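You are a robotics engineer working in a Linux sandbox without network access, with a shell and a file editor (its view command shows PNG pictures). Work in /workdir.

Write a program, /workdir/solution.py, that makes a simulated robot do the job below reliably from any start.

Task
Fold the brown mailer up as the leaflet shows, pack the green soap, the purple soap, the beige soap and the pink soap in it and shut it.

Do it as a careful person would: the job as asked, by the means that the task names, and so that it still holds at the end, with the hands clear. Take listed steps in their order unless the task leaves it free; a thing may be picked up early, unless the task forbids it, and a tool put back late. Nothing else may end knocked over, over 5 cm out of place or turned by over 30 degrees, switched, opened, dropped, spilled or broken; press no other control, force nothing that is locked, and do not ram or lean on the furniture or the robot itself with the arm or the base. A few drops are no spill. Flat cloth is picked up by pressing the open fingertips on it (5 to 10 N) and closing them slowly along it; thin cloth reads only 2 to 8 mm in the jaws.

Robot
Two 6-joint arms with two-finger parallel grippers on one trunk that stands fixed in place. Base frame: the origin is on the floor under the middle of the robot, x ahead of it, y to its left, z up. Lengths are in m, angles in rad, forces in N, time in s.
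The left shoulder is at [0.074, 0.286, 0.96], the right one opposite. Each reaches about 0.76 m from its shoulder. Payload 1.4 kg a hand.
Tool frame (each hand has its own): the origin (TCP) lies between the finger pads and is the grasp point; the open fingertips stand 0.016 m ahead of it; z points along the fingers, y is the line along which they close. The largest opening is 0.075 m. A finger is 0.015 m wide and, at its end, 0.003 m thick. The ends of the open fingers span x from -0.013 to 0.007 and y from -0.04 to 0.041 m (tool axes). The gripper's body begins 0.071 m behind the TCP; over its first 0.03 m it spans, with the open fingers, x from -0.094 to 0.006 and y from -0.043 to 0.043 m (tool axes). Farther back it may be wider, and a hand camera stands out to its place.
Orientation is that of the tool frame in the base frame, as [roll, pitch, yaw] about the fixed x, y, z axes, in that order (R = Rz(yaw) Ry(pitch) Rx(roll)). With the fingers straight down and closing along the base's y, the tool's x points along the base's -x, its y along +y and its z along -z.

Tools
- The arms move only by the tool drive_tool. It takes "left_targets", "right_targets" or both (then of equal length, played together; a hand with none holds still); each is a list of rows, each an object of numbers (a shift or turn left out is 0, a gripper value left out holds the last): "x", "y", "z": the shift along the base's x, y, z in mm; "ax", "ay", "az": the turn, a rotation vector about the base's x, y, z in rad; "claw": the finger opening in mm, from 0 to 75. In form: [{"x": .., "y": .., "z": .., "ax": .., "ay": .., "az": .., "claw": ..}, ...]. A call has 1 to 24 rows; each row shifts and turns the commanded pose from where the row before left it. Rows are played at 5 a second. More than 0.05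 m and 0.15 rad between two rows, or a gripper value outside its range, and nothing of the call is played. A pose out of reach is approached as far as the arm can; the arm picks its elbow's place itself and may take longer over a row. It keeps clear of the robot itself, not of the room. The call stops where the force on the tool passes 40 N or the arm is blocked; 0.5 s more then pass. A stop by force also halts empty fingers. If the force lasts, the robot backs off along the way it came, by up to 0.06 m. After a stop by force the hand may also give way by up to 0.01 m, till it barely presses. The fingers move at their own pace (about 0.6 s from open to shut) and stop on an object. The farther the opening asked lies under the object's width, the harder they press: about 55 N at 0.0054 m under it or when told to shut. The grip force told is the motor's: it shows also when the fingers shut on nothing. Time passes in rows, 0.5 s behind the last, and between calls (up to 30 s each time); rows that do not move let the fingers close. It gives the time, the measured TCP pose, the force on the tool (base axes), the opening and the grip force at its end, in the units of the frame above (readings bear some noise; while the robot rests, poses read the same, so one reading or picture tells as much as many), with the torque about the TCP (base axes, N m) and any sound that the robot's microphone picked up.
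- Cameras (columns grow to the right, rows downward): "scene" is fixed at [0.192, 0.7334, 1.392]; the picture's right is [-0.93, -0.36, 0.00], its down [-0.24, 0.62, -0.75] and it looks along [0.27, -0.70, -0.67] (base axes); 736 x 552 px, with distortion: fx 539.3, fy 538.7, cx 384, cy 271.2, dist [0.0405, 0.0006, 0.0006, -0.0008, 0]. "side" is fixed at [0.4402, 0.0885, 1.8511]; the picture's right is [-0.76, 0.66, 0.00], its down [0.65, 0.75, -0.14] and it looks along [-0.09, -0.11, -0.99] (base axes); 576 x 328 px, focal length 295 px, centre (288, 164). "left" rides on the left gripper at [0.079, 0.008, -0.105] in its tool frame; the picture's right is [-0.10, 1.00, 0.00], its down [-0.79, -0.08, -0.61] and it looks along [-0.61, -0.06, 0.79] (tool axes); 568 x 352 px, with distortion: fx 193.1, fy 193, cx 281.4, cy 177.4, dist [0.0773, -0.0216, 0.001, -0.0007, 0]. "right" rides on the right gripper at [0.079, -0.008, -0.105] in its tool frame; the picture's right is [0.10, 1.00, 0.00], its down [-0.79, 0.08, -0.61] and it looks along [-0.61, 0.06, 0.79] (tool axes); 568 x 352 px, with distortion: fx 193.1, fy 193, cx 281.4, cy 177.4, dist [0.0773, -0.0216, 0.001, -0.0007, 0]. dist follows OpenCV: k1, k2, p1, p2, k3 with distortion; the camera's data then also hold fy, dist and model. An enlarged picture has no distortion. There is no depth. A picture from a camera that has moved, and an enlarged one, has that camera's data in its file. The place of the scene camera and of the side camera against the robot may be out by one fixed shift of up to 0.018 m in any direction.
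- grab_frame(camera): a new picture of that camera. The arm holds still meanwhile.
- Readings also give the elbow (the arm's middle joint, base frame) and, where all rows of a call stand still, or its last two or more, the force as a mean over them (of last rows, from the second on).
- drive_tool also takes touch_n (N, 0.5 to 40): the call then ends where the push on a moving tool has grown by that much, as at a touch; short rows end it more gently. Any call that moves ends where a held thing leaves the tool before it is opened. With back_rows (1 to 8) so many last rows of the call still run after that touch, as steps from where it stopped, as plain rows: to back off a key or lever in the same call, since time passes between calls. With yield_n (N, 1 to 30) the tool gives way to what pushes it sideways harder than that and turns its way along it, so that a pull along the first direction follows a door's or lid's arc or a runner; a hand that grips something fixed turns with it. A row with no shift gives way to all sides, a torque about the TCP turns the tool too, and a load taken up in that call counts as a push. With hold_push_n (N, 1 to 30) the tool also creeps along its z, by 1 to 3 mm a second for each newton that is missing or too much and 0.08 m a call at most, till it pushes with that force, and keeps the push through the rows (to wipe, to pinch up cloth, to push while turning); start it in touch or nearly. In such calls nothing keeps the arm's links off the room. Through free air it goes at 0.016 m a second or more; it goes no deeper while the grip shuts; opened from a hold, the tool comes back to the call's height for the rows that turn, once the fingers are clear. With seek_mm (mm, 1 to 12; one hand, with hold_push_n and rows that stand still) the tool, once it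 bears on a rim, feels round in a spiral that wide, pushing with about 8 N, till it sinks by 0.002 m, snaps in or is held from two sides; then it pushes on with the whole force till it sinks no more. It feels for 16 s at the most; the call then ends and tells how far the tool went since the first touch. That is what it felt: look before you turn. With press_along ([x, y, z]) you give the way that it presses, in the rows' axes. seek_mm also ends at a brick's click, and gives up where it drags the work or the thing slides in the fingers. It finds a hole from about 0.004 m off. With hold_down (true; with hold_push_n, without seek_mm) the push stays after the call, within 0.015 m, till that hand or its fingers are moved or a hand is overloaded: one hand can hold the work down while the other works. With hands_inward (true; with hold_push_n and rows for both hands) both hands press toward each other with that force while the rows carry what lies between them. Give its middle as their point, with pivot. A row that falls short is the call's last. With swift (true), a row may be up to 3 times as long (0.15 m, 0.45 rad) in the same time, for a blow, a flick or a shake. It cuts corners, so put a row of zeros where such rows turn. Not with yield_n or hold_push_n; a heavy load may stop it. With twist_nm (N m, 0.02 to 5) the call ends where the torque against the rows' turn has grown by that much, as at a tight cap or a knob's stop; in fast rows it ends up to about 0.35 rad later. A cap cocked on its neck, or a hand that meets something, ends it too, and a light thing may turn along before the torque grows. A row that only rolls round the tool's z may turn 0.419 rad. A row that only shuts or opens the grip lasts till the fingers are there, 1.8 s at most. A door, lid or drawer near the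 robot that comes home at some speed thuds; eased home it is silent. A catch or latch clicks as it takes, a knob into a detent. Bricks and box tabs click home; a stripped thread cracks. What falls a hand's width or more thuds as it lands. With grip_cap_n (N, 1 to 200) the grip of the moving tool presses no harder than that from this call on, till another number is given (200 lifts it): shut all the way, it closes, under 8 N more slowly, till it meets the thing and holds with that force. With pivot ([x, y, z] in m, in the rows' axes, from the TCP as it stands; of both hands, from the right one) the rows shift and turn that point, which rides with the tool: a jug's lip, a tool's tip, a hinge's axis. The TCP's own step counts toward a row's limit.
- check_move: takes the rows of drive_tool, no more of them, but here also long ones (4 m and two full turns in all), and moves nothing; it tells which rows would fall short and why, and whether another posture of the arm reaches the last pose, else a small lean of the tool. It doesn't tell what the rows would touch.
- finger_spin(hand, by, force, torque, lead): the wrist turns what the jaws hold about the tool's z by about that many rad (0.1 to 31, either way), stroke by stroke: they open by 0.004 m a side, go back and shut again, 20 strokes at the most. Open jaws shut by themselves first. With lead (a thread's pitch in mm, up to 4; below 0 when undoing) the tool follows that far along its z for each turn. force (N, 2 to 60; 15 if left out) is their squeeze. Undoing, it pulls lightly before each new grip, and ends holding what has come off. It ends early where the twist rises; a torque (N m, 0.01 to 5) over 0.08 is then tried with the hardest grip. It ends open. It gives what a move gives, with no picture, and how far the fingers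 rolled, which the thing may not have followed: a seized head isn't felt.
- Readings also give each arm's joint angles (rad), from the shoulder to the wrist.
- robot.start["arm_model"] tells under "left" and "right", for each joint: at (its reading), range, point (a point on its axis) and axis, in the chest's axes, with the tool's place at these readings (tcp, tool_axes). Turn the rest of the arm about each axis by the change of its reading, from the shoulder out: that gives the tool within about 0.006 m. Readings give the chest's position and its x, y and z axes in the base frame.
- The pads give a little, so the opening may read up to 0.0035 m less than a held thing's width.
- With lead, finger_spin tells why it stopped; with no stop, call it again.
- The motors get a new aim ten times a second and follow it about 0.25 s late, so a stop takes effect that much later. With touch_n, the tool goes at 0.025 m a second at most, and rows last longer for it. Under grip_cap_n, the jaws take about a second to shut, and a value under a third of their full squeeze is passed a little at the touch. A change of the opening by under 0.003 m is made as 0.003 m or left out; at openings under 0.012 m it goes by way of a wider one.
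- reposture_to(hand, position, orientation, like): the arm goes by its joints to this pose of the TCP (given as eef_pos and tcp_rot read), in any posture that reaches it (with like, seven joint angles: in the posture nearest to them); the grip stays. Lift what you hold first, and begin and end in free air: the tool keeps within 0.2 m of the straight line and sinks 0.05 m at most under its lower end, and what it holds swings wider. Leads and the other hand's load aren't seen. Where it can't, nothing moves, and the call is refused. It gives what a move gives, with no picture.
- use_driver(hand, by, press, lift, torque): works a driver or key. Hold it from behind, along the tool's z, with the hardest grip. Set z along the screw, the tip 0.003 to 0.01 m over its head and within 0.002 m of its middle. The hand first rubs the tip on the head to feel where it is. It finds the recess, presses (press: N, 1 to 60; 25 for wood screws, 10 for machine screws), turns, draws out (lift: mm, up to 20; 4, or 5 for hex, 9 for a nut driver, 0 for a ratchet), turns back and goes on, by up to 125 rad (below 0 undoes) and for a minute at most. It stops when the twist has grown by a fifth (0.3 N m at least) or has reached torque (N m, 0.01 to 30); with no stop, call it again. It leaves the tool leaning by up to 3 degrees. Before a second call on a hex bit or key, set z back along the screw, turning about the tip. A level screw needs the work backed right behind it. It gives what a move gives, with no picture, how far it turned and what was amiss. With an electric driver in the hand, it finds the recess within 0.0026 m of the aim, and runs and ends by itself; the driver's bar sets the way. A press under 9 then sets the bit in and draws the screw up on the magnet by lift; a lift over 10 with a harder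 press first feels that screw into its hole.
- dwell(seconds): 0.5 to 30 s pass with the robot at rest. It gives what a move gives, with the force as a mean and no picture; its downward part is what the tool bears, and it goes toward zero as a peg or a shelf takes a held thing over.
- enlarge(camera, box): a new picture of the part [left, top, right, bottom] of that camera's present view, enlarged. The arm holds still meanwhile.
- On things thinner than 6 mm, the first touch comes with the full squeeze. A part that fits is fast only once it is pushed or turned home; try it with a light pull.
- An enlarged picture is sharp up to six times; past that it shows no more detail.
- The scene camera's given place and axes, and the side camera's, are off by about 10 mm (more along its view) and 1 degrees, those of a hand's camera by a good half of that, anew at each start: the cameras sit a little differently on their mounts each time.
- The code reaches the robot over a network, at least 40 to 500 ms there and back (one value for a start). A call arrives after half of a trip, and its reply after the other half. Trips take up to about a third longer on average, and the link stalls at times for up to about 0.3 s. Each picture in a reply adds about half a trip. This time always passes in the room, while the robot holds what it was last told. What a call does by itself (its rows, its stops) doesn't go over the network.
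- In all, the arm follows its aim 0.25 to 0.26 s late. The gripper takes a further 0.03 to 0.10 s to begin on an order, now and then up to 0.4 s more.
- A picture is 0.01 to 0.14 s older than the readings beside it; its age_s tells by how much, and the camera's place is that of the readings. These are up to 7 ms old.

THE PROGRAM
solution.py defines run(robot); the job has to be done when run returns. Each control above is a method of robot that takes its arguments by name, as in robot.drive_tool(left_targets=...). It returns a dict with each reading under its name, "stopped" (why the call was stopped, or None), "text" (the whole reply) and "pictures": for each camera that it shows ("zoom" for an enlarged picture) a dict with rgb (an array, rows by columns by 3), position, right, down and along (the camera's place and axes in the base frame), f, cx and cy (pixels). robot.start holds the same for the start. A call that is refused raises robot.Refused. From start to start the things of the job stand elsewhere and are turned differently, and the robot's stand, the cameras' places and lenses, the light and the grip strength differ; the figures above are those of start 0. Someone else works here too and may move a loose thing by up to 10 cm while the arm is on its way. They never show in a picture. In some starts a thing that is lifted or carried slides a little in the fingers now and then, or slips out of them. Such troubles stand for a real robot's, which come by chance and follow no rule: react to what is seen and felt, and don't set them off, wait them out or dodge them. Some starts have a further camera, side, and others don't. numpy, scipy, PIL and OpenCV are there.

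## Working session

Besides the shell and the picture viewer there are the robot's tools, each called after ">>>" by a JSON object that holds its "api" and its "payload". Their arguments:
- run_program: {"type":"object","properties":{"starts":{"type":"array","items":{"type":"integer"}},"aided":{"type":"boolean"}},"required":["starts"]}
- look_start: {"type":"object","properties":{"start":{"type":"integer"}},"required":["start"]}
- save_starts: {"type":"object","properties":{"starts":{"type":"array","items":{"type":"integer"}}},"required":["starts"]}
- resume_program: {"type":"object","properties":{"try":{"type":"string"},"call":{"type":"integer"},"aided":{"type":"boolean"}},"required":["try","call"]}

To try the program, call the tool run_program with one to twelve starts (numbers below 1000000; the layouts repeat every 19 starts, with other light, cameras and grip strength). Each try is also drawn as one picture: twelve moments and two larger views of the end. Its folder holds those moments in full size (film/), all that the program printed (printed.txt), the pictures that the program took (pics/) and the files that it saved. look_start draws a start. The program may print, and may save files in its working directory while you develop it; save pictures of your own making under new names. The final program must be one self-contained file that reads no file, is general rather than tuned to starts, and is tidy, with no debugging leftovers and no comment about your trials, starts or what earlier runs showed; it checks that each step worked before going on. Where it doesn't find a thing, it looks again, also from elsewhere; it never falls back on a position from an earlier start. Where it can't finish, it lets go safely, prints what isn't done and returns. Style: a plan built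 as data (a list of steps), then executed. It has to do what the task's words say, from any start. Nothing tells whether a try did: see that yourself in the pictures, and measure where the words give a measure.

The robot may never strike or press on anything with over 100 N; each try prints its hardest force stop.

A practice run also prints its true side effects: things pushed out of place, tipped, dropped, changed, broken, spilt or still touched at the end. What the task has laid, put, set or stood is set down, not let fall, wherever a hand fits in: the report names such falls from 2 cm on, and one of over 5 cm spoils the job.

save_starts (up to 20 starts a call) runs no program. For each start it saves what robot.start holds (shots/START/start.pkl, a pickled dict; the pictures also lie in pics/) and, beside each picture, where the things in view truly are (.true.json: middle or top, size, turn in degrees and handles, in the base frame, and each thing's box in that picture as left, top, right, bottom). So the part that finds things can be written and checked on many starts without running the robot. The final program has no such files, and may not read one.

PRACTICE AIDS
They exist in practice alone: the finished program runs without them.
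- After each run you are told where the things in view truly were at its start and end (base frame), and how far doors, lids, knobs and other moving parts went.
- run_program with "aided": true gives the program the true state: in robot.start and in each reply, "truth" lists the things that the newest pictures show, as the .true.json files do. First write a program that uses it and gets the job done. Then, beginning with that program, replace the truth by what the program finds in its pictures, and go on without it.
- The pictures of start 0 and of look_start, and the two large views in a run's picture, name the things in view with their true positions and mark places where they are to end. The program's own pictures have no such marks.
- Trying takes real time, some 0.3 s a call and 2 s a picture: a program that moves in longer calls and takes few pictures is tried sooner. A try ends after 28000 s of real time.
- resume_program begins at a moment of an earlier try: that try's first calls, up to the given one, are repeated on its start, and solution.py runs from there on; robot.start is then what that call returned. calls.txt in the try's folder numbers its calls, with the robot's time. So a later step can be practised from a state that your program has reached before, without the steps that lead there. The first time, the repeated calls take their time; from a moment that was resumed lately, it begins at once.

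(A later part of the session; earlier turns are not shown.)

```bash
cd /workdir; cat dev/track.py
```

```text
# ---------------------------------------------------------------- finding the cameras, the hands and the mailer

def edge_search(image, uv, normals, reach, blur, hidden=None):
    """Along each normal, within reach pixels: where the image falls most steeply, and by how much."""
    most = np.ceil(np.max(reach)) + 1
    steps = np.arange(-most, most + 0.1, 0.5 if most < 10 else 1)
    grid = uv[:, None] + steps[:, None] * normals[:, None]
    fall = -np.gradient(sample(cv2.GaussianBlur(image, (0, 0), blur), grid), steps, axis=1) * (blur + 0.6)
    away = steps / np.reshape(reach, (-1, 1))
    fall *= np.where(np.abs(away) <= 1, 1 - 0.4 * away ** 2, 0)
    if hidden is not None:
        fall *= sample(hidden, grid) < 0.1
    return peak(fall, steps)


def picture_normals(view, camera, points, tangents, outward):
    """The points' pixels, and there the unit normals of their edges, on the outward side."""
    uv = view.project(points, camera)
    along = view.project(points + tangents * MM, camera) - uv
    normals = unit(along[:, ::-1] * [1, -1])
    return uv, normals * np.sign((normals * (view.project(points + outward * MM, camera) - uv)).sum(1))[:, None]


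def find_mount(nominal, shots):
    """The hand camera's pose in its tool frame, from the fingers' outlines in pictures at several openings."""
    z = np.r_[np.linspace(-36, 10, 24), 15]
    is_tip = np.tile(z > 14, 2)
    side, z = np.repeat([1, -1], len(z)), np.tile(z, 2)
    thickness = np.interp(z, PAD_Z, PAD_THICKNESS) * np.where(is_tip, 0.5, 1)
    mount, spread = nominal, np.array([0.005, 0.005, 0.01, 0.008, 0.008, 0.008])
    for reach in (22, 14, 8, 5, 4, 3, 3):
        seen = []
        for view, opening in shots:
            points = np.column_stack([6 + 0 * z, side * (opening / MM / 2 + thickness), z]) * MM
            slope = (np.interp(z + 1, PAD_Z, PAD_THICKNESS) - thickness) * side
            uv, normals = picture_normals(view, mount, points, np.column_stack([0 * z, slope, 1 + 0 * z]), side[:, None] * EY)
            normals[is_tip] = unit(uv[is_tip] - view.project(points[is_tip] - [0, 0, 2 * MM], mount))
            darkness = -np.minimum(view.rgb.max(2), 2 * np.median(view.rgb[-25:, 200:360].max(2)) + 60)
            offset, strength = edge_search(darkness, uv, normals, np.where(is_tip, 2 * reach, reach), 0.7)
            good = (strength > 6) & (~is_tip | (reach < 10))
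            seen.append((view, points[good], (uv + offset[:, None] * normals)[good], normals[good] * (1 + is_tip[good, None])))

        def misfit(d):
            off = [((view.project(p, nudge(nominal, d)) - uv) * n).sum(1) / (0.12 * reach) for view, p, uv, n in seen]
            return np.concatenate(off + [d / spread])
        begin = np.r_[(inv(nominal) @ mount)[:3, 3], rotvec((inv(nominal) @ mount)[:3, :3])]
        fit = least_squares(misfit, begin, loss="soft_l1" if reach > 6 else "cauchy", x_scale=0.003)
        mount = nudge(nominal, fit.x)
    return mount, np.sum(np.abs(fit.fun[:-6]) < 2.5) / len(z) / len(shots)


def tints(rgb):
    """For each pixel, how warm and how green its colour is, whatever its brightness."""
    sharp, soft = (np.log(cv2.GaussianBlur(rgb, (0, 0), blur) + 8) for blur in (0.7, 1.3))
    return np.dstack([sharp[..., 0] - sharp[..., 2], soft @ np.float32([-0.5, 1, -0.5])])


class Sight:
    """A hand camera's picture, sorted into card, other things, and what the robot itself may hide."""

    def __init__(self, arm, view, other):
        self.arm, self.view, self.tints = arm, view, tints(view.rgb)
        self.brown = view.rgb[..., 0] - view.rgb[..., 2]
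        self.hidden = np.ones_like(self.brown)
        self.hidden[3:-3, 3:-3] = 0
        own = shape(arm.opening).skin
        points = np.vstack([apply(arm.pose(), own[own[:, 2] > -0.095]), arm_cloud(other, other.pose()[None], other.opening)])
        local = apply(inv(self.camera()), points)
        for uv, depth in zip(view.pixels(local), local[:, 2]):
            if depth > 0.02:
                cv2.circle(self.hidden, (round(uv[0]), round(uv[1])), round(2 + 0.008 * view.focal[0] / depth), 1, -1)
        tint = arm.card_tint
        if tint is None:
            tint = np.median(self.tints[self.tints[..., 0] >= min(np.median(self.tints[..., 0]) + 0.35, self.tints[..., 0].max())], 0)
        warmer, greener = np.moveaxis(self.tints - tint.astype(np.float32), -1, 0)
        self.card = np.clip(1.5 + warmer / 0.28, 0, 1) * (np.abs(greener) < 0.11)

    def camera(self):
        return self.arm.pose() @ self.arm.mount

    def silhouette(self, frames, scale, camera=None):
        """The part of the picture, at this scale, that the mailer would fill."""
        local = inv(self.camera() if camera is None else camera) @ frames
        T = local[BLANK.rim_owner]
        points = turned(T[:, :3, :3], BLANK.rim) + T[:, :3, 3]
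        mask = np.zeros((self.view.size[::-1] * scale).astype(int), np.uint8)
        for face in (-HALF_CARD, HALF_CARD) if scale > 1 else (0,):
            p = points + face * T[:, :3, 2]
            uv = np.round(((self.view.pixels(p) + 0.5) * scale - 0.5) * 16).astype(np.int32)
            for rim, ahead in zip(np.split(uv, BLANK.rim_ends), np.split(p[:, 2] > 0.015, BLANK.rim_ends)):
                if ahead.sum() > 2:
                    cv2.fillPoly(mask, [rim[ahead]], 1, shift=4)
        return mask

    def gains(self, frames):
        """At half the scale, what it speaks for a model that it covers each pixel."""
        _, blobs = cv2.connectedComponents((self.card > 0.5).astype(np.uint8))
        own = np.isin(blobs, blobs[self.silhouette(frames, 1) > 0])
        gain = (self.card * (1 + 0.8 * own) - 1) * (1 - self.hidden)
        return 4 * cv2.resize(gain.astype(np.float32), None, fx=0.5, fy=0.5, interpolation=cv2.INTER_AREA)


class Tracker:
    """A Kalman filter over the errors of both arms, the mailer's place and its folds, fed with its silhouettes."""

    MAILER, PLACE, FOLDS = slice(2 * ERRORS, None), slice(2 * ERRORS, 2 * ERRORS + 3), slice(2 * ERRORS + 3, None)

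    def __init__(self, arms):
        self.arms = arms
        self.state = np.r_[ERROR_MEAN, ERROR_MEAN, np.zeros(3 + len(BLANK.names))]
        self.cov = np.diag(np.r_[ERROR_SPREAD, ERROR_SPREAD, 0.03, 0.03, 0.1, np.zeros(len(BLANK.names))] ** 2)
        self.slots = {hand: np.arange(ERRORS) + i * ERRORS for i, hand in enumerate(HANDS)}
        self.last = {hand: arm.q for hand, arm in arms.items()}
        self.locked = np.arange(len(BLANK.names)) == 0
        self.adopt(self.state)

    def adopt(self, state):
        self.state, self.place, self.folds = state, state[self.PLACE], state[self.FOLDS]
        for hand, arm in self.arms.items():
            arm.errors = state[self.slots[hand][0]:self.slots[hand][-1] + 1]

    def box(self):
        return on_table(*self.place)

    def frames(self, folds=None):
        return BLANK.frames(self.box(), self.folds if folds is None else folds)

    def doubt(self, slid=0, creases=(), by=8 * DEG):
        """Allow for the mailer having slid and turned, and for these creases having changed."""
        spread = np.zeros(len(self.state))
        spread[self.PLACE] = slid, slid, 10 * slid
        spread[self.FOLDS][list(creases)] = by
        spread[self.FOLDS][self.locked] = 0
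        self.cov = self.cov + np.diag(spread ** 2)

    def lock(self, creases, angles):
        """These creases can't move any more."""
        self.folds[creases], self.locked[creases] = angles, True
        slots = self.FOLDS.start + np.array(creases)
        self.cov[slots], self.cov[:, slots] = 0, 0

    def age(self, arm):
        """What was left over of an arm's error fades as its posture changes."""
        kept = np.exp(-0.05 - norm(arm.q - self.last[arm.hand]) / 0.6)
        slots, self.last[arm.hand] = self.slots[arm.hand][LEFTOVER], arm.q
        self.state[slots] *= kept
        self.cov[slots] *= kept
        self.cov[:, slots] *= kept
        self.cov[slots, slots] += (1 - kept ** 2) * ERROR_SPREAD[LEFTOVER] ** 2

    def search(self, sights, creases):
        """Shift the mailer and swing these creases till it covers the card in the pictures; gives how well it does.
        What is far from what was expected needs the more evidence, the surer that was."""
        expected, spread = self.state[self.MAILER].copy(), np.sqrt(np.abs(np.diag(self.cov)[self.MAILER]))
        spread = np.maximum(spread, np.r_[5 * MM, 5 * MM, np.full(len(spread) - 2, 2 * DEG)])
        seen = [(sight, sight.camera(), sight.gains(self.frames())) for sight in sights]

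        def worth(x):
            frames = BLANK.frames(on_table(*x[:3]), x[3:])
            covered = sum(gain[sight.silhouette(frames, 0.5, camera) > 0].sum() for sight, camera, gain in seen)
            return covered - 45 * np.log1p(((x - expected) / spread) ** 2).sum()
        best, most = expected, worth(expected)
        for step, swings in ((16, ()), (6, np.arange(0, 170, 14)), (3, (-8, -4, 4, 8)), (1.5, (-3, 3))):
            for i in [0, 1, 2, 0, 1] + [3 + crease for crease in creases if not self.locked[crease]]:
                values = best[i] + step * np.array([-3, -2, -1, 1, 2, 3]) * (MM if i < 2 else 0.5 * DEG)
                if i > 2:
                    values = np.array(swings) * DEG + best[i] * (step < 6)
                for value in values:
                    tried = np.where(np.arange(len(best)) == i, value, best)
                    if (found := worth(tried)) > most:
                        best, most = tried, found
        jumps = np.r_[np.zeros(2 * ERRORS), np.minimum(np.abs(best - expected), 3 * spread)]
        self.state[self.MAILER], self.cov = best, self.cov + np.diag(jumps ** 2)
        return most

    def outline(self, sight):
        """The mailer's outline as the camera should see it: pixels, normals, and how each moves with the state."""
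        arm, view, camera, frames = sight.arm, sight.view, sight.camera(), self.frames()
        own = np.tile(np.nonzero(~BLANK.at_root)[0], 2)
        owner = BLANK.owner[own]
        R = frames[owner, :3, :3]
        points, along = turned(R, BLANK.points[own]) + frames[owner, :3, 3], turned(R, np.cross(BLANK.normals[own], EZ))
        aside = np.cross(along, unit(camera[:3, 3] - points)) * np.repeat([1, -1], len(own) // 2)[:, None]
        broadside, aside = norm(aside), unit(aside)
        faces = R[:, :, 2] * np.sign((R[:, :, 2] * aside).sum(1))[:, None]
        points = points + HALF_CARD * np.where((BLANK.beyond[own] < 0)[:, None], faces, aside)
        uv, normals = picture_normals(view, camera, points, along, aside)
        mask = sight.silhouette(frames, 2).astype(np.float32)
        keep = view.holds(uv) & (sample(sight.hidden, uv) < 0.1) & (broadside > 0.35)
        for beyond in (0.9, 2, 3.5):
            keep &= sample(mask, 2 * (uv + beyond * normals) + 0.5) < 0.5
        points, uv, normals, owner = points[keep], uv[keep], normals[keep], owner[keep]
        slope = np.column_stack([((view.project(points + 1e-5 * e, camera) - uv) * normals).sum(1) / 1e-5 for e in np.eye(3)])
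        lines = np.hstack([slope, np.cross(points, slope)])
        H = np.zeros((len(points), len(self.state)))
        for slot, change in zip(self.slots[arm.hand], np.eye(ERRORS) * 1e-5):
            motion = arm.pose(arm.errors + change) @ arm.mount @ inv(camera)
            H[:, slot] = -lines @ np.r_[motion[:3, 3], rotvec(motion[:3, :3])] / 1e-5
        H[:, self.PLACE] = np.column_stack([slope[:, :2], lines @ np.r_[np.cross(frames[0, :3, 3], EZ), EZ]])
        hinges, ways = BLANK.hinges(frames)
        H[:, self.FOLDS] = lines @ np.hstack([np.cross(hinges, ways), ways]).T * BLANK.carries.T[owner]
        return uv, normals, H

    def fit(self, sights):
        """Suit the state to the outlines in the pictures; gives the share of them that is found where it should be."""
        prior, prior_cov = self.state.copy(), self.cov
        for most in (20, 12, 8, 5, 3, 3):
            rows = []
            for sight in sights:
                uv, normals, H = self.outline(sight)
                if len(uv):
                    reach = np.minimum(most, 3 + 3 * np.sqrt(np.abs(((H @ prior_cov) * H).sum(1))))
                    image = sight.brown if most < 5 else 20 * sight.card
                    offset, strength = edge_search(image, uv, normals, reach, 0.7 + most / 30, sight.hidden)
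                    inner, outer = (sample(sight.card, uv + (offset + k)[:, None] * normals) for k in (-1.5, 3))
                    rows.append((H, offset, reach, (strength > 2.5) & (inner > 0.3) & (outer < 0.5)))
            if not rows:
                return 0.5
            H, offset, reach, found = map(np.concatenate, zip(*rows))
            wanted, change, noise = offset + H @ (self.state - prior), self.state - prior, 0.2 + reach / 8
            for slack in (3, 2, 1, 1):
                weights = found / (1 + ((wanted - H @ change) / noise / slack) ** 2) ** 2 / (3 * noise) ** 2
                cov = np.linalg.solve(np.eye(len(prior)) + prior_cov @ (H.T * weights) @ H, prior_cov)
                change = cov @ (H.T * weights) @ wanted
            self.adopt(prior + change)
        self.cov = (cov + cov.T) / 2
        return (np.sum(found & (np.abs(wanted - H @ change) < 1.3)) + 5) / (len(found) + 10)

    def update(self, sights, creases=()):
        """Take in pictures, after these creases may have swung; tells whether the mailer was made out in them."""
        for sight in sights:
            self.age(sight.arm)
        state, cov = self.state.copy(), self.cov
        self.search(sights, creases)
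        self.share = self.fit(sights)
        if self.share < 0.7:
            self.adopt(state)
            self.cov = cov
            return False
        for sight in sights:
            inside = cv2.erode(sight.silhouette(self.frames(), 1), np.ones((5, 5))) > sight.hidden
            if sight.arm.card_tint is None and inside.sum() > 500:
                sight.arm.card_tint = np.median(sight.tints[inside], 0)
        return True
```

```bash
cd /workdir; cat dev/bench.py
```

```text
# ---------------------------------------------------------------- choosing hands and postures

TURNS = np.array([rot(EZ * way) @ rot(EY * tilt) @ rot(EZ * roll) @ axes(-EZ, -EX)
                  for tilt in np.arange(0, 73, 12) * DEG
                  for way in np.arange(0, 360 if tilt else 1, 22.5) * DEG
                  for roll in np.arange(0, 360, 22.5) * DEG])
SIDE_OF = {"left": 1, "right": -1}
PARKED = {hand: frame(axes(-EZ, -EX), (0.3, 0.45 * side, 1.0)) for hand, side in SIDE_OF.items()}
LINE_OF_SIGHT, WATCH_OPENING = unit([-0.34, 0, 1]), 70 * MM
VIEWPOINTS = np.array([(0.25, 0.55, -0.8), (0.5, 0.4, -0.75), (0, 0.75, -0.65)])
TIP_MIDDLE = np.array([0.5, 0, 16]) * MM
NOTHING = np.array([[0, 0, -9.0]])
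GRIP_LEAVE, GRIP_OPENING, CARD_GRIP, HOLDING_PUSH = 42 * MM, 16 * MM, 200, 12


def finger_corners(depth):
    """Corners of the shut fingers, at their end and depth behind it, from the middle of their end."""
    return np.array([[x, side * (1.65 * MM + 0.176 * d), -d] for d in (0, depth)
                     for x in (5.5 * MM, -5.5 * MM - 0.92 * d) for side in (1, -1)])


def finger_reach(turns, way, depth):
    """How far the last stretch of the shut fingers reaches along the way, beyond the middle of their end."""
    return (np.swapaxes(turns @ finger_corners(depth).T, -1, -2) * way[..., None, :]).sum(-1).max(-1)


def touching(turns, point, way, depth=0):
    """Tool poses whose shut fingers end at the point and reach just as far along the way as it lies."""
    return frame(turns, point - turns @ TIP_MIDDLE - way * finger_reach(turns, way, depth)[..., None])


def straddling(across, inward, most, step=5):
    """Turns of a hand that closes along across, with its fingers within an angle of inward."""
    return np.array([rot(across * lean) @ axes(inward, np.cross(across, inward) * flip)
                     for lean in np.arange(-most, most + 1, step) * DEG for flip in (1, -1)])


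def backed(poses, distance):
    return shifted(poses, -distance * poses[..., :3, 2])


def without(cloud, points, radius=0.02):
    return cloud[cKDTree(np.reshape(points, (-1, 3))).query(cloud)[0] > radius]


class Stroke(NamedTuple):
    """A motion of one hand that can be made with the hand turned in many ways."""

    course: Callable    # turns -> the key poses, from the one that it waits in, and how well each turn suits
    turns: np.ndarray
    scenes: list        # for each key pose, the points of the mailer that are to be kept clear of
    openings: list
    about: object = None
    press: float = 0    # how hard the hand bears down


class Choice(NamedTuple):
    score: float
    arm: Arm
    stroke: Stroke
    turn: np.ndarray

    def poses(self):
        return np.array(self.stroke.course(self.turn)[0])

    def cloud(self):
        return arm_cloud(self.arm, self.poses(), self.stroke.openings)


class Bench(Driver):
    """Both arms at the table, with what is known of the things on it."""

    def __init__(self, robot):
        super().__init__(robot)
        self.tracker = Tracker(self.arms)
        self.things = NOTHING

    def sight(self, arm):
        return Sight(arm, self.shoot(arm), self.other(arm))

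    def look(self, arm):
        """Check on the mailer with one camera, shortly before that hand touches it."""
        before = apply(inv(self.tracker.box()) @ arm.pose(), TIP)
        self.tracker.update([self.sight(arm)])
        if self.tracker.share < 0.35 or norm(apply(inv(self.tracker.box()) @ arm.pose(), TIP) - before) > 0.02:
            raise Trouble("the mailer isn't where it was")

    def watching(self, arm, target, way, distance):
        """The stroke that holds the hand's camera where it sees the target along this way."""
        cloud = self.mailer_cloud()

        def course(turns):
            rays = turns @ LINE_OF_SIGHT
            pose = frame(turns, target - distance * rays - turns @ arm.mount[:3, 3])
            room = cKDTree(cloud).query(apply(pose, TIP), distance_upper_bound=0.07)[0]
            return [pose] * 2, 12 * (rays @ way - 1) + 2 * (turns[..., 0] @ EZ) - 10 * distance + 2 - 9 * (room < 0.06)
        return Stroke(course, TURNS, [cloud] * 2, [WATCH_OPENING] * 2)

    def watch(self, arm, target, way, distance=0.28):
        choice = self.best(arm, [self.watching(arm, target, unit(way), distance + more) for more in (0, 0.06)])
        if choice and norm(choice.poses()[0][:3, 3] - arm.aim[:3, 3]) > 0.02:
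            self.travel(arm, choice.poses()[0], WATCH_OPENING)

    def survey(self):
        """Let go of the mailer and look at it with both hands' cameras, from other sides if it isn't made out."""
        self.let_go()
        for way in VIEWPOINTS:
            cloud = self.mailer_cloud()
            middle = (cloud.min(0) + cloud.max(0)) / 2
            for arm in sorted(self.arms.values(), key=lambda arm: norm(arm.aim[:3, 3] - middle)):
                self.watch(arm, middle, way * [1, -SIDE_OF[arm.hand], 1])
            if self.tracker.update([self.sight(arm) for arm in self.arms.values()], range(len(BLANK.names))):
                return
            self.tracker.doubt(10 * MM, range(len(BLANK.names)), 4 * DEG)
        raise Trouble("the mailer can't be made out")

    def mailer_cloud(self, folds=None):
        return BLANK.cloud(self.tracker.frames(folds))

    def swept(self, stroke):
        """Where the mailer's panels go in a stroke."""
        return np.vstack([NOTHING, without(thinned(np.vstack(stroke.scenes), 4 * MM), self.mailer_cloud(), 8 * MM)])

    def body(self, arm):
        return arm_cloud(arm, np.array([arm.pose(), arm.placed(arm.order)]), arm.opening)

    def best(self, arm, strokes, other=NOTHING):
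        """The best way for this arm to make one of the strokes, clear of all things and the other arm's cloud."""
        found = None
        for stroke in strokes:
            poses, merit = stroke.course(stroke.turns)
            poses = np.array(poses)
            qs = arm.solve(poses)
            free = leeway(qs).min(0)
            score = merit + 2.5 * np.minimum(free, 0.3) - 0.1 * norm(qs[0] - arm.q)
            ranked = [i for i in np.argsort(-score) if free[i] > 0.07 and merit[i] > -5]
            clouds = [np.vstack([scene, self.things, other]) for scene in stroke.scenes]
            for k in range(0, len(ranked), 64):
                some = np.array(ranked[k:k + 64])
                if found and score[some[0]] + 1.5 < found.score:
                    break
                told = arm.strained(poses[1:, some], -stroke.press * EZ)
                room = np.minimum(trunk_gap(apply(told, shape(stroke.openings[-1]).hull)).min((0, 2)) / (25 * MM), 2.5)
                for at, opening, cloud in zip(poses, stroke.openings, clouds):
                    if len(some):
                        room = np.minimum(room, clearance(arm, at[some], opening, cloud))
                        some, room = some[room >= 1], room[room >= 1]
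                for i, total in zip(some, score[some] + room - 1):
                    if not found or total > found.score:
                        found = Choice(total, arm, stroke, stroke.turns[i])
        return found

    def way_to(self, arm, goal, opening):
        return route(arm, goal, min(opening, arm.claw), np.vstack([self.mailer_cloud(), self.things]), self.body(self.other(arm)))

    def travel(self, arm, goal, opening):
        """Take the hand to the goal through free air; the other hand makes way if it has to."""
        try:
            way = self.way_to(arm, goal, opening)
        except Trouble:
            if self.other(arm).holds:
                raise
            self.park(self.other(arm))
            way = self.way_to(arm, goal, opening)
        arm.claw, before = min(opening, arm.claw), arm.q
        self.move(arm, way + way[-1:], pace=0.03, claws=[arm.claw] * len(way) + [opening])
        arm.learn_lags(before)

    def park(self, arm):
        self.move(arm, self.way_to(arm, PARKED[arm.hand], arm.claw), pace=0.035)

    def arrive(self, choice):
        """Bring the hand to where its stroke begins, by what its camera sees there."""
        arm, other = choice.arm, self.other(choice.arm)
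        if not other.holds and clearance(other, other.pose()[None], other.claw, np.vstack([choice.cloud(), self.swept(choice.stroke)]), False)[0] < 0.03:
            self.park(other)
        self.travel(arm, choice.poses()[0], choice.stroke.openings[0])
        self.look(arm)
        self.move(arm, choice.poses()[0], settle=1, within=2 * MM)

    def hold(self, choice):
        choice.arm.holds, choice.arm.anchor = choice.stroke.about, apply(choice.arm.reading, TIP)

    def let_go(self):
        for arm in self.arms.values():
            if arm.holds:
                arm.holds = None
                self.move(arm, arm.aim)
                self.withdraw(arm)

    def withdraw(self, arm, distance=GRIP_LEAVE):
        """Open the hand and draw it back from the card."""
        self.set_claw(arm, max(arm.claw, GRIP_OPENING))
        self.move(arm, backed(arm.aim, distance), pace=0.015)
        self.tracker.doubt(2 * MM)

    def grasp(self, choice):
        """Close the hand on the card; the light mailer falls in with it."""
        arm = choice.arm
        self.move(arm, choice.poses()[1], pace=0.008, settle=1)
        self.set_claw(arm, 0, grip_cap_n=CARD_GRIP)
        self.tracker.doubt(2 * MM)
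        if not 0.6 * MM < arm.opening < 3.5 * MM:
            raise Trouble("the fingers missed the card")

    def plan(self, strokes, holds):
        """The best hand and posture for one of the strokes, and for one of the holds by the other hand."""
        pairs = []
        for arm in self.arms.values():
            for stroke in strokes:
                work = self.best(arm, [stroke])
                hold = work and self.best(self.other(arm), holds, np.vstack([work.cloud(), self.swept(stroke)]))
                if work and holds and not hold:
                    fingers = shape(0).skin[shape(0).skin[:, 2] > -0.04]
                    hold = self.best(self.other(arm), holds, np.vstack([*apply(work.poses(), fingers), self.swept(stroke)]))
                    work = hold and self.best(arm, [stroke], hold.cloud())
                if work:
                    pairs.append((work.score + (0.5 * hold.score if hold else 0), work, hold))
        if not pairs:
            raise Trouble("no hand gets there")
        return max(pairs, key=lambda pair: pair[0])[1:]

    def prepare(self, strokes, holds=()):
        """Bring a hand to where one of the strokes begins, while the other has one of the holds."""
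        for arm in self.arms.values():
            if arm.holds in [hold.about for hold in holds]:
                free = [stroke for stroke in strokes if clearance(arm, arm.pose()[None], 0, self.swept(stroke))[0] >= 1]
                work = self.best(self.other(arm), free, self.body(arm))
                if work:
                    self.arrive(work)
                    return work
        self.let_go()
        work, hold = self.plan(strokes, holds)
        if hold:
            self.arrive(hold)
            self.grasp(hold)
            self.move(hold.arm, hold.poses()[1:], -HOLDING_PUSH * EZ)
            self.hold(hold)
        self.arrive(work)
        return work
```

```bash
cd /workdir; cat dev/skills.py
```

```text
# ---------------------------------------------------------------- folding

CREASE_STIFFNESS = 2.1      # N m a rad, for each m of crease
SET_SHARE, SET_START = 0.57, 10 * DEG
FRONT, BACK, LID, FLAP = (BLANK.index[name] for name in ("front wall", "back wall", "lid", "tuck flap"))
WALL = 52.1 * MM
SETTING_TIME = 12


def set_by(rest, angle):
    """Where creases come to rest once they have been bent to the angle."""
    kept = SET_SHARE * np.sign(angle) * np.maximum(np.abs(angle) - SET_START, 0)
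    return np.where(angle >= rest, np.maximum(rest, kept), np.where(angle < 0, np.minimum(rest, kept), rest))


def moments(rest, folds):
    return CREASE_STIFFNESS * BLANK.hinged * (folds - set_by(rest, folds))


class Spot:
    """A place on a panel's rim (mm, in the flat drawing), to be pushed from behind at a depth from the rim."""

    def __init__(self, x, y, depth=11):
        self.point, self.depth = np.array([x, y, 0]) * MM, depth * MM
        nearest = np.argmin(norm(BLANK.points - self.point) + BLANK.at_root)
        self.panel, self.out = BLANK.owner[nearest], BLANK.normals[nearest]
        self.creases = np.nonzero(BLANK.carries[:, self.panel])[0][1:]
        outward = BLANK.outward[self.panel]
        self.length = (self.point - BLANK.crease[self.panel]) @ outward
        self.root = frame(axes(EZ, np.cross(EZ, outward)), self.point - self.length * outward)

    def rim(self, frames):
        """The spot's place, the way out of the panel there, and the way in which it is pushed."""
        T = frames[self.panel]
        return apply(T, self.point), T[:3, :3] @ self.out, T[:3, 2]

    def levers(self, frames):
        """How the spot moves with each crease that carries it."""
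        hinges, ways = BLANK.hinges(frames)
        edge, out, _ = self.rim(frames)
        return np.cross(ways, edge - self.depth / 2 * out - hinges)[self.creases]

    def touched(self, frames, turns):
        """Tool poses in which the shut fingers reach past the rim and touch the panel, how squarely they bear,
        and how much they do so with their side instead of their end."""
        edge, out, normal = self.rim(frames)
        along, ahead = np.cross(out, normal), turns[..., 2]
        flat = unit(ahead - (ahead @ along)[..., None] * along)
        on_face = (flat @ normal > 0)[..., None]
        side = np.where(on_face, normal, np.cross(flat, along))
        pose = touching(turns, edge - normal * HALF_CARD + self.depth * np.where(on_face, -out, flat), side, self.depth)
        return pose, side @ normal, finger_reach(turns, normal, 1) - finger_reach(turns, normal, 0)


class Grip:
    """Where the fingertips lie on a panel that is held by its faces (mm, in the flat drawing), and how they point."""

    def __init__(self, x, y, inward, lean):
        self.tips, self.inward, self.lean = np.array([x, y, 0]) * MM, unit([*inward, 0]), lean
        self.panel = BLANK.panel_at(self.tips)


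FRONT_GRIPS = [Grip(x, -85, (0, 1), 54) for x in (30, -30, 55, -55)]
EAR_GRIPS = {side: [Grip(s * x, y, (-s, -1.1), 15) for x, y in ((112, 85), (112, 89), (108, 90))] for side, s in SIDES.items()}
FLAP_GRIPS = [Grip(x, 238, (0, -1), 60) for x in (0, 40, -40)]
LID_GRIPS = [Grip(s * 65, 189, (-s, -0.9), 21) for s in (1, -1)]
ALL_GRIPS = FRONT_GRIPS + FLAP_GRIPS + LID_GRIPS + sum(EAR_GRIPS.values(), [])
SIDE_PARTS = ("outer wall", "wall top", "inner wall", "front ear", "back ear")
ROLL = np.array([(87, 88, 60, -2, 0), (68, 84, 60, -3, -1), (55, 72, 60, -3, -3), (50, 55, 60, -3, -5), (51, 44, 54, -3, -5),
                 (55, 35, 38, -3, -4), (60, 28, 29, -3, -5), (67, 20, 22, -2, -10), (80, 17, 8, 0, 0)])
LOWER = np.array([(10, 72), (32, 74), (54, 70)]) * DEG
TUCK = np.array([(12, 72), (34, 76), (46, 84), (50, 96), (53, 114), (62, 116), (71, 110)]) * DEG
FRONT_RIM = [Spot(x, -108.3) for x in (25, -25, 56, -56)]


class Folder(Bench):
    """The ways in which the hands work the card."""

    def calibrate(self):
        """Find where each hand's camera sits."""
        for arm, side in zip(self.arms.values(), (1, -1)):
            self.restart(arm)
            self.move(arm, frame(axes(-EZ, -EX), (0.4, 0.24 * side, 0.93)), pace=0.03)
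            shots = []
            for opening in (0.075, 0.05, 0.025):
                self.set_claw(arm, opening)
                shots.append((self.shoot(arm), arm.opening))
            arm.mount, share = find_mount(MOUNTS[arm.hand], shots)
            if share < 0.6:
                raise Trouble(f"the {arm.hand} camera doesn't show its fingers")

    def folded(self, name, angle):
        folds = self.tracker.folds.copy()
        folds[BLANK.index[name]] = angle
        return folds

    def expect(self, folds, creases, slid=3 * MM):
        """These creases were worked, and should now stand as in folds."""
        self.tracker.doubt(slid, np.nonzero(self.tracker.folds > 10 * DEG)[0], DEG)
        self.tracker.doubt(0, creases)
        self.tracker.folds[:] = np.where(self.tracker.locked, self.tracker.folds, folds)

    def pinching(self, spot, heel, tilts, widths):
        """One finger stands heel behind the spot's crease, and the hand leans back about it."""
        foot = np.array([0, heel, HALF_CARD])
        above = EZ * (0.015 + spot.length * np.sin(self.tracker.folds[spot.panel]))

        def course(turns):
            poses = [about(foot + 2 * MM * EY, -EX, tilt) @ touching(turns, foot - EY * width / 2, -EZ) for tilt, width in zip(tilts, widths)]
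            return self.tracker.box() @ spot.root @ np.array([shifted(poses[0], above), *poses]), -4 * turns[..., 2, 2] - 4
        scene = without(self.mailer_cloud()[BLANK.skin_owner != spot.panel], apply(self.tracker.box() @ spot.root, foot), 0.07)
        return Stroke(course, straddling(EY, -EZ, 35), [scene] * (len(widths) + 1), [widths[0], *widths], press=20)

    def pinch(self, spots, top, setting=0):
        """Take a panel a stretch further toward the angle top, between one finger on its rim and one behind its crease."""
        rest, panel, length = self.tracker.folds.copy(), spots[0].panel, spots[0].length
        flat, heel = rest[panel] < 8 * DEG, min(46 * MM, 67 * MM - length * np.cos(rest[panel]))
        tilts = np.linspace(-2, 36 if flat else 46, 5) * DEG
        angles = tilts + np.arcsin(np.minimum(np.sin(rest[panel]) + heel / length * np.sin(tilts), max(0.85, np.sin(rest[panel]))))
        if angles[-1] - tilts[-1] > 50 * DEG:
            angles = np.r_[angles, np.linspace(angles[-1], top if heel > 36 * MM else 130 * DEG, 4)[1:]]
            tilts = np.r_[tilts, [tilts[-1]] * 3]
        across = angles - tilts
        widths = np.where(across < np.pi / 2, heel * np.cos(tilts) + length * np.cos(across), heel * np.sin(angles) / np.sin(np.maximum(across, 1)))
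        widths = np.r_[widths[0] + 7 * MM, widths - MM]
        work = self.prepare([self.pinching(spot, heel, np.r_[tilts[0], tilts], widths) for spot in spots])
        arm, poses = work.arm, work.poses()
        self.move(arm, poses[1], pace=0.008)
        poses = shifted(poses, self.land(arm) * EZ)
        self.move(arm, poses[2], -9 * EZ, claws=widths[1] - 5 * MM * flat, grip_cap_n=9 if flat else 30)
        self.set_claw(arm, arm.claw)
        if flat:
            self.move(arm, poses[2], -20 * EZ)
            self.set_claw(arm, widths[1] - 14 * MM, grip_cap_n=6)
        self.move(arm, poses[2:], np.outer(np.interp(angles / DEG, [120, 150], [-20, -24]), EZ), claws=None if flat else widths[1:])
        self.probe(arm, 'up')
        if angles[-1] == top and setting:
            self.call("dwell", seconds=setting)
        self.move(arm, poses[:1:-1][1:], -7 * EZ, claws=np.minimum(widths[::-1][1:-1] + 8 * MM, widths[0]))
        self.move(arm, poses[0], claws=widths[0])
        self.expect(set_by(rest, self.folded(BLANK.names[panel], angles[-1])), [panel], 5 * MM)

    def land(self, arm):
        """Bear lightly on what lies under the fingertips; gives how much higher it lies than was thought."""
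        self.move(arm, arm.aim, -6 * EZ)
        return min(max(arm.miss()[2], -3 * MM), 4 * MM)

    def gripped(self, grip, states, turns):
        local = frame(turns, grip.tips - turns @ TIP)
        return [self.tracker.frames(folds)[grip.panel] @ local for folds in states]

    def gripping(self, grip, states, press, rest=None):
        """The stroke that takes a panel by its faces and follows it through these folds, to leave it at rest."""
        def course(turns):
            poses = self.gripped(grip, states(), turns)
            left = [] if rest is None else [backed(self.gripped(grip, [rest], turns)[0], GRIP_LEAVE)]
            return [backed(poses[0], GRIP_LEAVE), *poses, *left], turns[..., 2] @ grip.inward
        held = [self.mailer_cloud(folds)[BLANK.skin_owner != grip.panel] for folds in states()]
        left = [] if rest is None else [self.mailer_cloud(rest)]
        openings = [GRIP_OPENING] * 2 + [4 * MM] * (len(held) - 1) + [GRIP_OPENING] * len(left)
        return Stroke(course, straddling(EZ, grip.inward, grip.lean, 3), [self.mailer_cloud(), *held, *left], openings, grip, press)

    def through(self, stages, step):
        """The folds at every step of the way through the stages, which give angles (degrees) by crease; how hard
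        the hand is to bear down in each; and where the creases come to rest afterwards."""
        states, presses, rest = [self.tracker.folds.copy()], [0], self.tracker.folds.copy()
        for angles, press in stages:
            goal = states[-1].copy()
            goal[[BLANK.index[name] for name in angles]] = np.array(list(angles.values())) * DEG
            count = 2 + int(np.abs(goal - states[-1]).max() / step)
            states += list(np.linspace(states[-1], goal, count)[1:])
            presses += list(np.linspace(presses[-1], press, count)[1:])
            rest = set_by(rest, goal)
        return states, presses, rest

    def twist(self, grips, stages, holds=(), keep=False, setting=0):
        """Bend creases through the stages by a grip on a panel that they carry."""
        keys, presses, rest = self.through(stages, 45 * DEG)
        work = self.prepare([self.gripping(grip, lambda: keys, max(presses), None if keep else rest) for grip in grips], holds)
        arm, grip = work.arm, work.stroke.about
        self.grasp(work)
        states, presses, _ = self.through(stages, 8 * DEG)
        moved = np.nonzero(BLANK.carries[:, grip.panel])[0][1:]
        for part in np.split(np.arange(len(states)), 1 + np.nonzero(norm(np.diff(states, 2, 0)) > 1e-6)[0] + 1):
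            self.move(arm, self.gripped(grip, np.array(states)[part], work.turn), np.outer(np.array(presses)[part], -EZ))
            self.probe(arm, 'twisted')
        if keep:
            self.hold(work)
            return self.expect(states[-1], moved, 5 * MM)
        if setting:
            self.call("dwell", seconds=setting)
        self.move(arm, self.gripped(grip, np.linspace(states[-1], rest, 8), work.turn), min(presses[-1], 3) * -EZ)
        self.withdraw(arm)
        self.expect(rest, moved)

    def holds(self, grips):
        return [self.gripping(grip, lambda: [self.tracker.folds], HOLDING_PUSH) for grip in grips]

    def front_holds(self):
        return self.holds(FRONT_GRIPS)

    def pressing(self, x, y, opening=0.07):
        """The stroke that stands the open fingertips on the base, to both sides of the place x, y (mm)."""
        place = np.array([x * MM, y * MM, HALF_CARD])

        def course(turns):
            pose = self.tracker.box() @ touching(turns, place, -EZ)
            feet = np.abs(place) + np.abs(turns[..., 1]) * opening / 2
            return [shifted(backed(pose, 0.012), 0.012 * EZ), pose], np.where((feet[..., 0] < 0.08) & (feet[..., 1] < 0.05), -turns[..., 2, 2], -9)
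        turns = np.vstack([straddling(rot(EZ * way) @ EX, -EZ, 45, 15) for way in np.arange(0, 180, 15) * DEG])
        return Stroke(course, turns, [self.mailer_cloud()[BLANK.skin_owner > 0]] * 2, [opening] * 2, None, HOLDING_PUSH)

    def carrying(self, hold, places):
        """A hold on the mailer that goes on to take it through these places."""
        motions = [on_table(*place) @ inv(self.tracker.box()) for place in places]

        def course(turns):
            poses, merit = hold.course(turns)
            return [*poses, *(motion @ poses[-1] for motion in motions)], merit
        return hold._replace(course=course, scenes=hold.scenes + [NOTHING] * len(places), openings=hold.openings + hold.openings[-1:] * len(places))

    def carry(self, places):
        """Slide the mailer along the places, as far as one hand can take it."""
        self.let_go()
        gripped = self.tracker.folds[FRONT] > 60 * DEG
        holds = self.front_holds() if gripped else [self.pressing(x, y) for x, y in ((0, 10), (-40, 0), (40, 0))]
        for count in range(len(places), 0, -1):
            found = [self.best(arm, [self.carrying(hold, places[:count]) for hold in holds]) for arm in self.arms.values()]
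            if any(found):
                break
        else:
            raise Trouble("no hand can move the mailer")
        work = max(filter(None, found), key=lambda choice: choice.score)
        arm, before = work.arm, self.tracker.place.copy()
        self.arrive(work)
        if gripped:
            self.grasp(work)
        else:
            self.move(arm, work.poses()[1], pace=0.008)
            self.move(arm, shifted(arm.aim, self.land(arm) * EZ), -HOLDING_PUSH * EZ)
        held = inv(self.tracker.box()) @ arm.aim
        self.move(arm, [on_table(*place) @ held for place in places[:count]], arm.force)
        self.tracker.place[:] = places[count - 1]
        self.move(arm, arm.aim)
        self.withdraw(arm)
        self.expect(self.tracker.folds, [], 6 * MM)

    def pushing(self, spot, states, merit=0, press=0):
        """The stroke that pushes a panel at the spot through these folds."""
        edge, out, normal = spot.rim(self.tracker.frames(states[0]))

        def course(turns):
            turns = self.tracker.box()[:3, :3] @ turns
            poses, square, sidelong = zip(*(spot.touched(self.tracker.frames(folds), turns) for folds in states))
            _, out, normal = spot.rim(self.tracker.frames(states[0]))
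            back = 0.025 * out + 0.02 * EZ if edge[2] < TABLE + 0.013 else -0.014 * normal - (0.008 + spot.depth / 2) * turns[..., 2]
            return [shifted(poses[0], back), *poses], merit + 2 - 3 * np.mean(sidelong, 0) - 9 * (np.min(square, 0) < 0.6)
        scenes = [without(self.mailer_cloud(folds), spot.rim(self.tracker.frames(folds))[0], spot.depth + 0.009) for folds in states]
        return Stroke(course, TURNS, scenes[:1] + scenes, [0] * (len(scenes) + 1), spot, press)

    def set_against(self, work):
        """Bring the pushing fingers up to their spot, from just short of it."""
        normal = work.stroke.about.rim(self.tracker.frames())[2]
        self.move(work.arm, shifted(work.poses()[1], -4 * MM * normal), pace=0.008, settle=3, within=1.5 * MM)

    def push(self, work, states, rest, load=1):
        """Lead the pushing hand through these folds, after the hand that holds the mailer if that gives way."""
        arm, spot, holder = work.arm, work.stroke.about, self.other(work.arm)
        poses, forces = [], []
        for folds in states:
            frames = self.tracker.frames(folds)
            levers, wanted = spot.levers(frames), moments(rest, folds)[spot.creases]
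            worked = spot.creases[-2:] if spot.panel == FLAP else spot.creases[np.abs(wanted) > 1e-6][-1:]
            rows = np.isin(spot.creases, worked)
            poses.append(spot.touched(frames, self.tracker.box()[:3, :3] @ work.turn)[0])
            forces.append(load * np.linalg.lstsq(levers[rows], wanted[rows], rcond=None)[0] if rows.any() else np.zeros(3))
        self.move(arm, shifted(np.array(poses), holder.gave()), forces, pace=0.008)
        arm.aim = shifted(poses[-1], holder.gave())
        self.settle(arm, 2 * (load > 0), 2 * MM)

    def slip_under(self, work, lift):
        """The holding hand lifts the mailer by its front wall, so that this hand's fingers get under it."""
        holder = self.other(work.arm)
        held, push = holder.aim, holder.force
        self.move(holder, [held, shifted(held, lift * EZ)])
        self.move(work.arm, work.poses()[1], pace=0.008, settle=1)
        self.move(holder, [held, held], [0 * EZ, push])

    def bend(self, name, spots, angle, holds, lift=None, setting=0):
        """Push the named crease to the angle, at one of the spots, and let it go."""
        crease, before = BLANK.index[name], self.tracker.folds.copy()
        low = spots[0].rim(self.tracker.frames())[0][2] < TABLE + 0.012
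        start = self.folded(name, before[crease] + low * 0.011 / norm(spots[0].levers(self.tracker.frames())[list(spots[0].creases).index(crease)]))
        end = self.folded(name, angle)
        keys = np.linspace(start, end, 2 + int((angle - start[crease]) / (30 * DEG)))
        work = self.prepare([self.pushing(spot, keys, -0.2 * k) for k, spot in enumerate(spots)], holds)
        arm, spot = work.arm, work.stroke.about
        if low:
            self.slip_under(work, lift)
        else:
            self.set_against(work)
            self.probe(arm, f'set miss{arm.miss() / MM}')
        for a, b in zip(keys, keys[1:]):
            self.push(work, np.linspace(a, b, 4)[1:], before)
            self.probe(arm, f'{b[crease] / DEG:.0f} miss{arm.miss() / MM} holder{self.other(arm).gave() / MM}')
        if setting:
            self.call("dwell", seconds=setting)
        self.release(work, end, before)

    def rolled(self, side, folds):
        folds = folds.copy()
        folds[[BLANK.index[f"{side} {name}"] for name in SIDE_PARTS]] = np.pi / 2
        return folds

    def rolling(self, side, y, folds):
        """The stroke that pushes a side wall up, rolls its inner wall over and squeezes the two together."""
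        s, outer = SIDES[side], folds[BLANK.index[f"{side} outer wall"]]
        rising = [(93 + 108 * np.cos(a), 108 * np.sin(a) - 20, 60) for a in np.linspace(outer, 85 * DEG, 3)]
        path = np.array([np.add(rising[0], (14, 0, 0)), *rising, *ROLL[:, :3]]) * MM

        def course(turns):
            return [self.tracker.box() @ touching(turns, np.array([s * (x + opening / 2), y * MM, z]), -EZ) for x, z, opening in path], -turns[..., 2, 2]
        own = np.isin(BLANK.skin_owner, [BLANK.index[f"{side} {name}"] for name in SIDE_PARTS])
        scenes = [self.mailer_cloud(folds)] + [self.mailer_cloud(folds)[~own]] * (len(path) - 1)
        return Stroke(course, straddling(EX, -EZ, 45), scenes, list(path[:, 2]), side)

    def roll(self, side, holds):
        work = self.prepare([self.rolling(side, y, self.tracker.folds) for y in (-20, -5, 10)], holds)
        arm, poses, openings = work.arm, work.poses(), work.stroke.openings
        outward = self.tracker.box()[:3, 0] * SIDES[side]
        pushes = np.vstack([[[0, 0], [0, 0], [-1, 0], [-1.5, 0]], ROLL[:, 3:]]) @ [outward, EZ]
        for a, b in ((1, 5), (5, 8), (8, 11), (11, 12)):
            self.move(arm, poses[a:b], pushes[a:b], pace=0.008, claws=openings[a:b], grip_cap_n=CARD_GRIP)
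            self.probe(arm, 'roll')
        self.heard.clear()
        for lean in (5, 7, 9):
            self.move(arm, poses[-1], claws=3 * MM)
            self.set_claw(arm, 3 * MM)
            self.probe(arm, 'squeezed')
            arm.aim = arm.pose()
            self.move(arm, arm.aim, lean * (outward - EZ))
            self.set_claw(arm, 12 * MM)
            self.probe(arm, 'eased')
            if self.heard.count("click") >= 2:
                break
        self.move(arm, arm.aim, claws=0.022)
        self.withdraw(arm, 0.06)
        self.expect(self.rolled(side, self.tracker.folds), [BLANK.index[f"{side} {name}"] for name in SIDE_PARTS])

    def lidded(self, lid, flap):
        folds = self.folded("lid", lid)
        folds[FLAP] = flap
        return folds

    def lower_lid(self):
        """Bear down on the flap till the lid has taken a set toward the front."""
        before = self.tracker.folds.copy()
        keys = [before] + [self.lidded(max(lid, before[LID]), max(flap, before[FLAP])) for lid, flap in LOWER]
        work = self.prepare([self.pushing(Spot(x, 264.6, 18), keys) for x in (0, 20, -20)])
        self.set_against(work)
        for a, b in zip(keys, keys[1:]):
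            self.push(work, np.linspace(a, b, 3)[1:], before)
            self.probe(work.arm, f'{b[[LID, FLAP]] / DEG} miss{work.arm.miss() / MM}')
        self.release(work, keys[-1], before)

    def release(self, work, bent, before):
        """Let the pushed panel spring back against the hand, and take that off it."""
        rest = set_by(before, bent)
        self.push(work, np.linspace(bent, rest, 6)[1:], before, 0)
        self.move(work.arm, self.pushing(work.stroke.about, [rest]).course(work.turn)[0][0])
        self.expect(rest, work.stroke.about.creases)

    def tuck(self):
        """One hand backs the mailer at the lid's hinge, the other folds the flap in behind the front wall."""
        rest = self.tracker.folds.copy()
        keys = [rest] + [self.lidded(max(lid, rest[LID]), max(flap, rest[FLAP])) for lid, flap in TUCK]
        self.let_go()
        work, hold = self.plan([self.pushing(Spot(x, 264.6, 12), keys) for x in (0, 20, -20)],
                               [self.pushing(Spot(x, 108.3), [rest]) for x in (0, 20, -20)])
        arm, holder = work.arm, hold.arm
        self.arrive(hold)
        self.move(holder, hold.poses()[1], pace=0.006)
        self.hold(hold)
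        self.probe(holder, 'held')
        self.arrive(work)
        self.set_against(work)
        for a, b in zip(keys, keys[1:]):
            self.push(work, np.linspace(a, b, 3)[1:], rest)
            self.probe(arm, f'{b[[LID, FLAP]] / DEG} miss{arm.miss() / MM} holder{holder.gave() / MM}')
        self.move(arm, arm.aim)
        self.move(arm, backed(arm.aim, 0.03))
        self.probe(arm, 'off')
        self.let_go()
        self.expect(self.lidded(TUCK[-1, 0], 102 * DEG), [LID, FLAP])

    def press_lid(self):
        work = self.prepare([self.pushing(Spot(x, 217.6, 15), [self.tracker.folds, self.lidded(90 * DEG, 90 * DEG)], press=HOLDING_PUSH) for x in (0, 20, -20)])
        arm = work.arm
        self.move(arm, work.poses()[1:], [0 * EZ, -4 * EZ], pace=0.008)
        self.probe(arm, 'down')
        self.move(arm, arm.aim, -10 * EZ)
        self.probe(arm, 'pressed')
        self.move(arm, shifted(arm.aim, 0.05 * EZ))
        self.expect(self.lidded(90 * DEG, 90 * DEG), [LID, FLAP])
```

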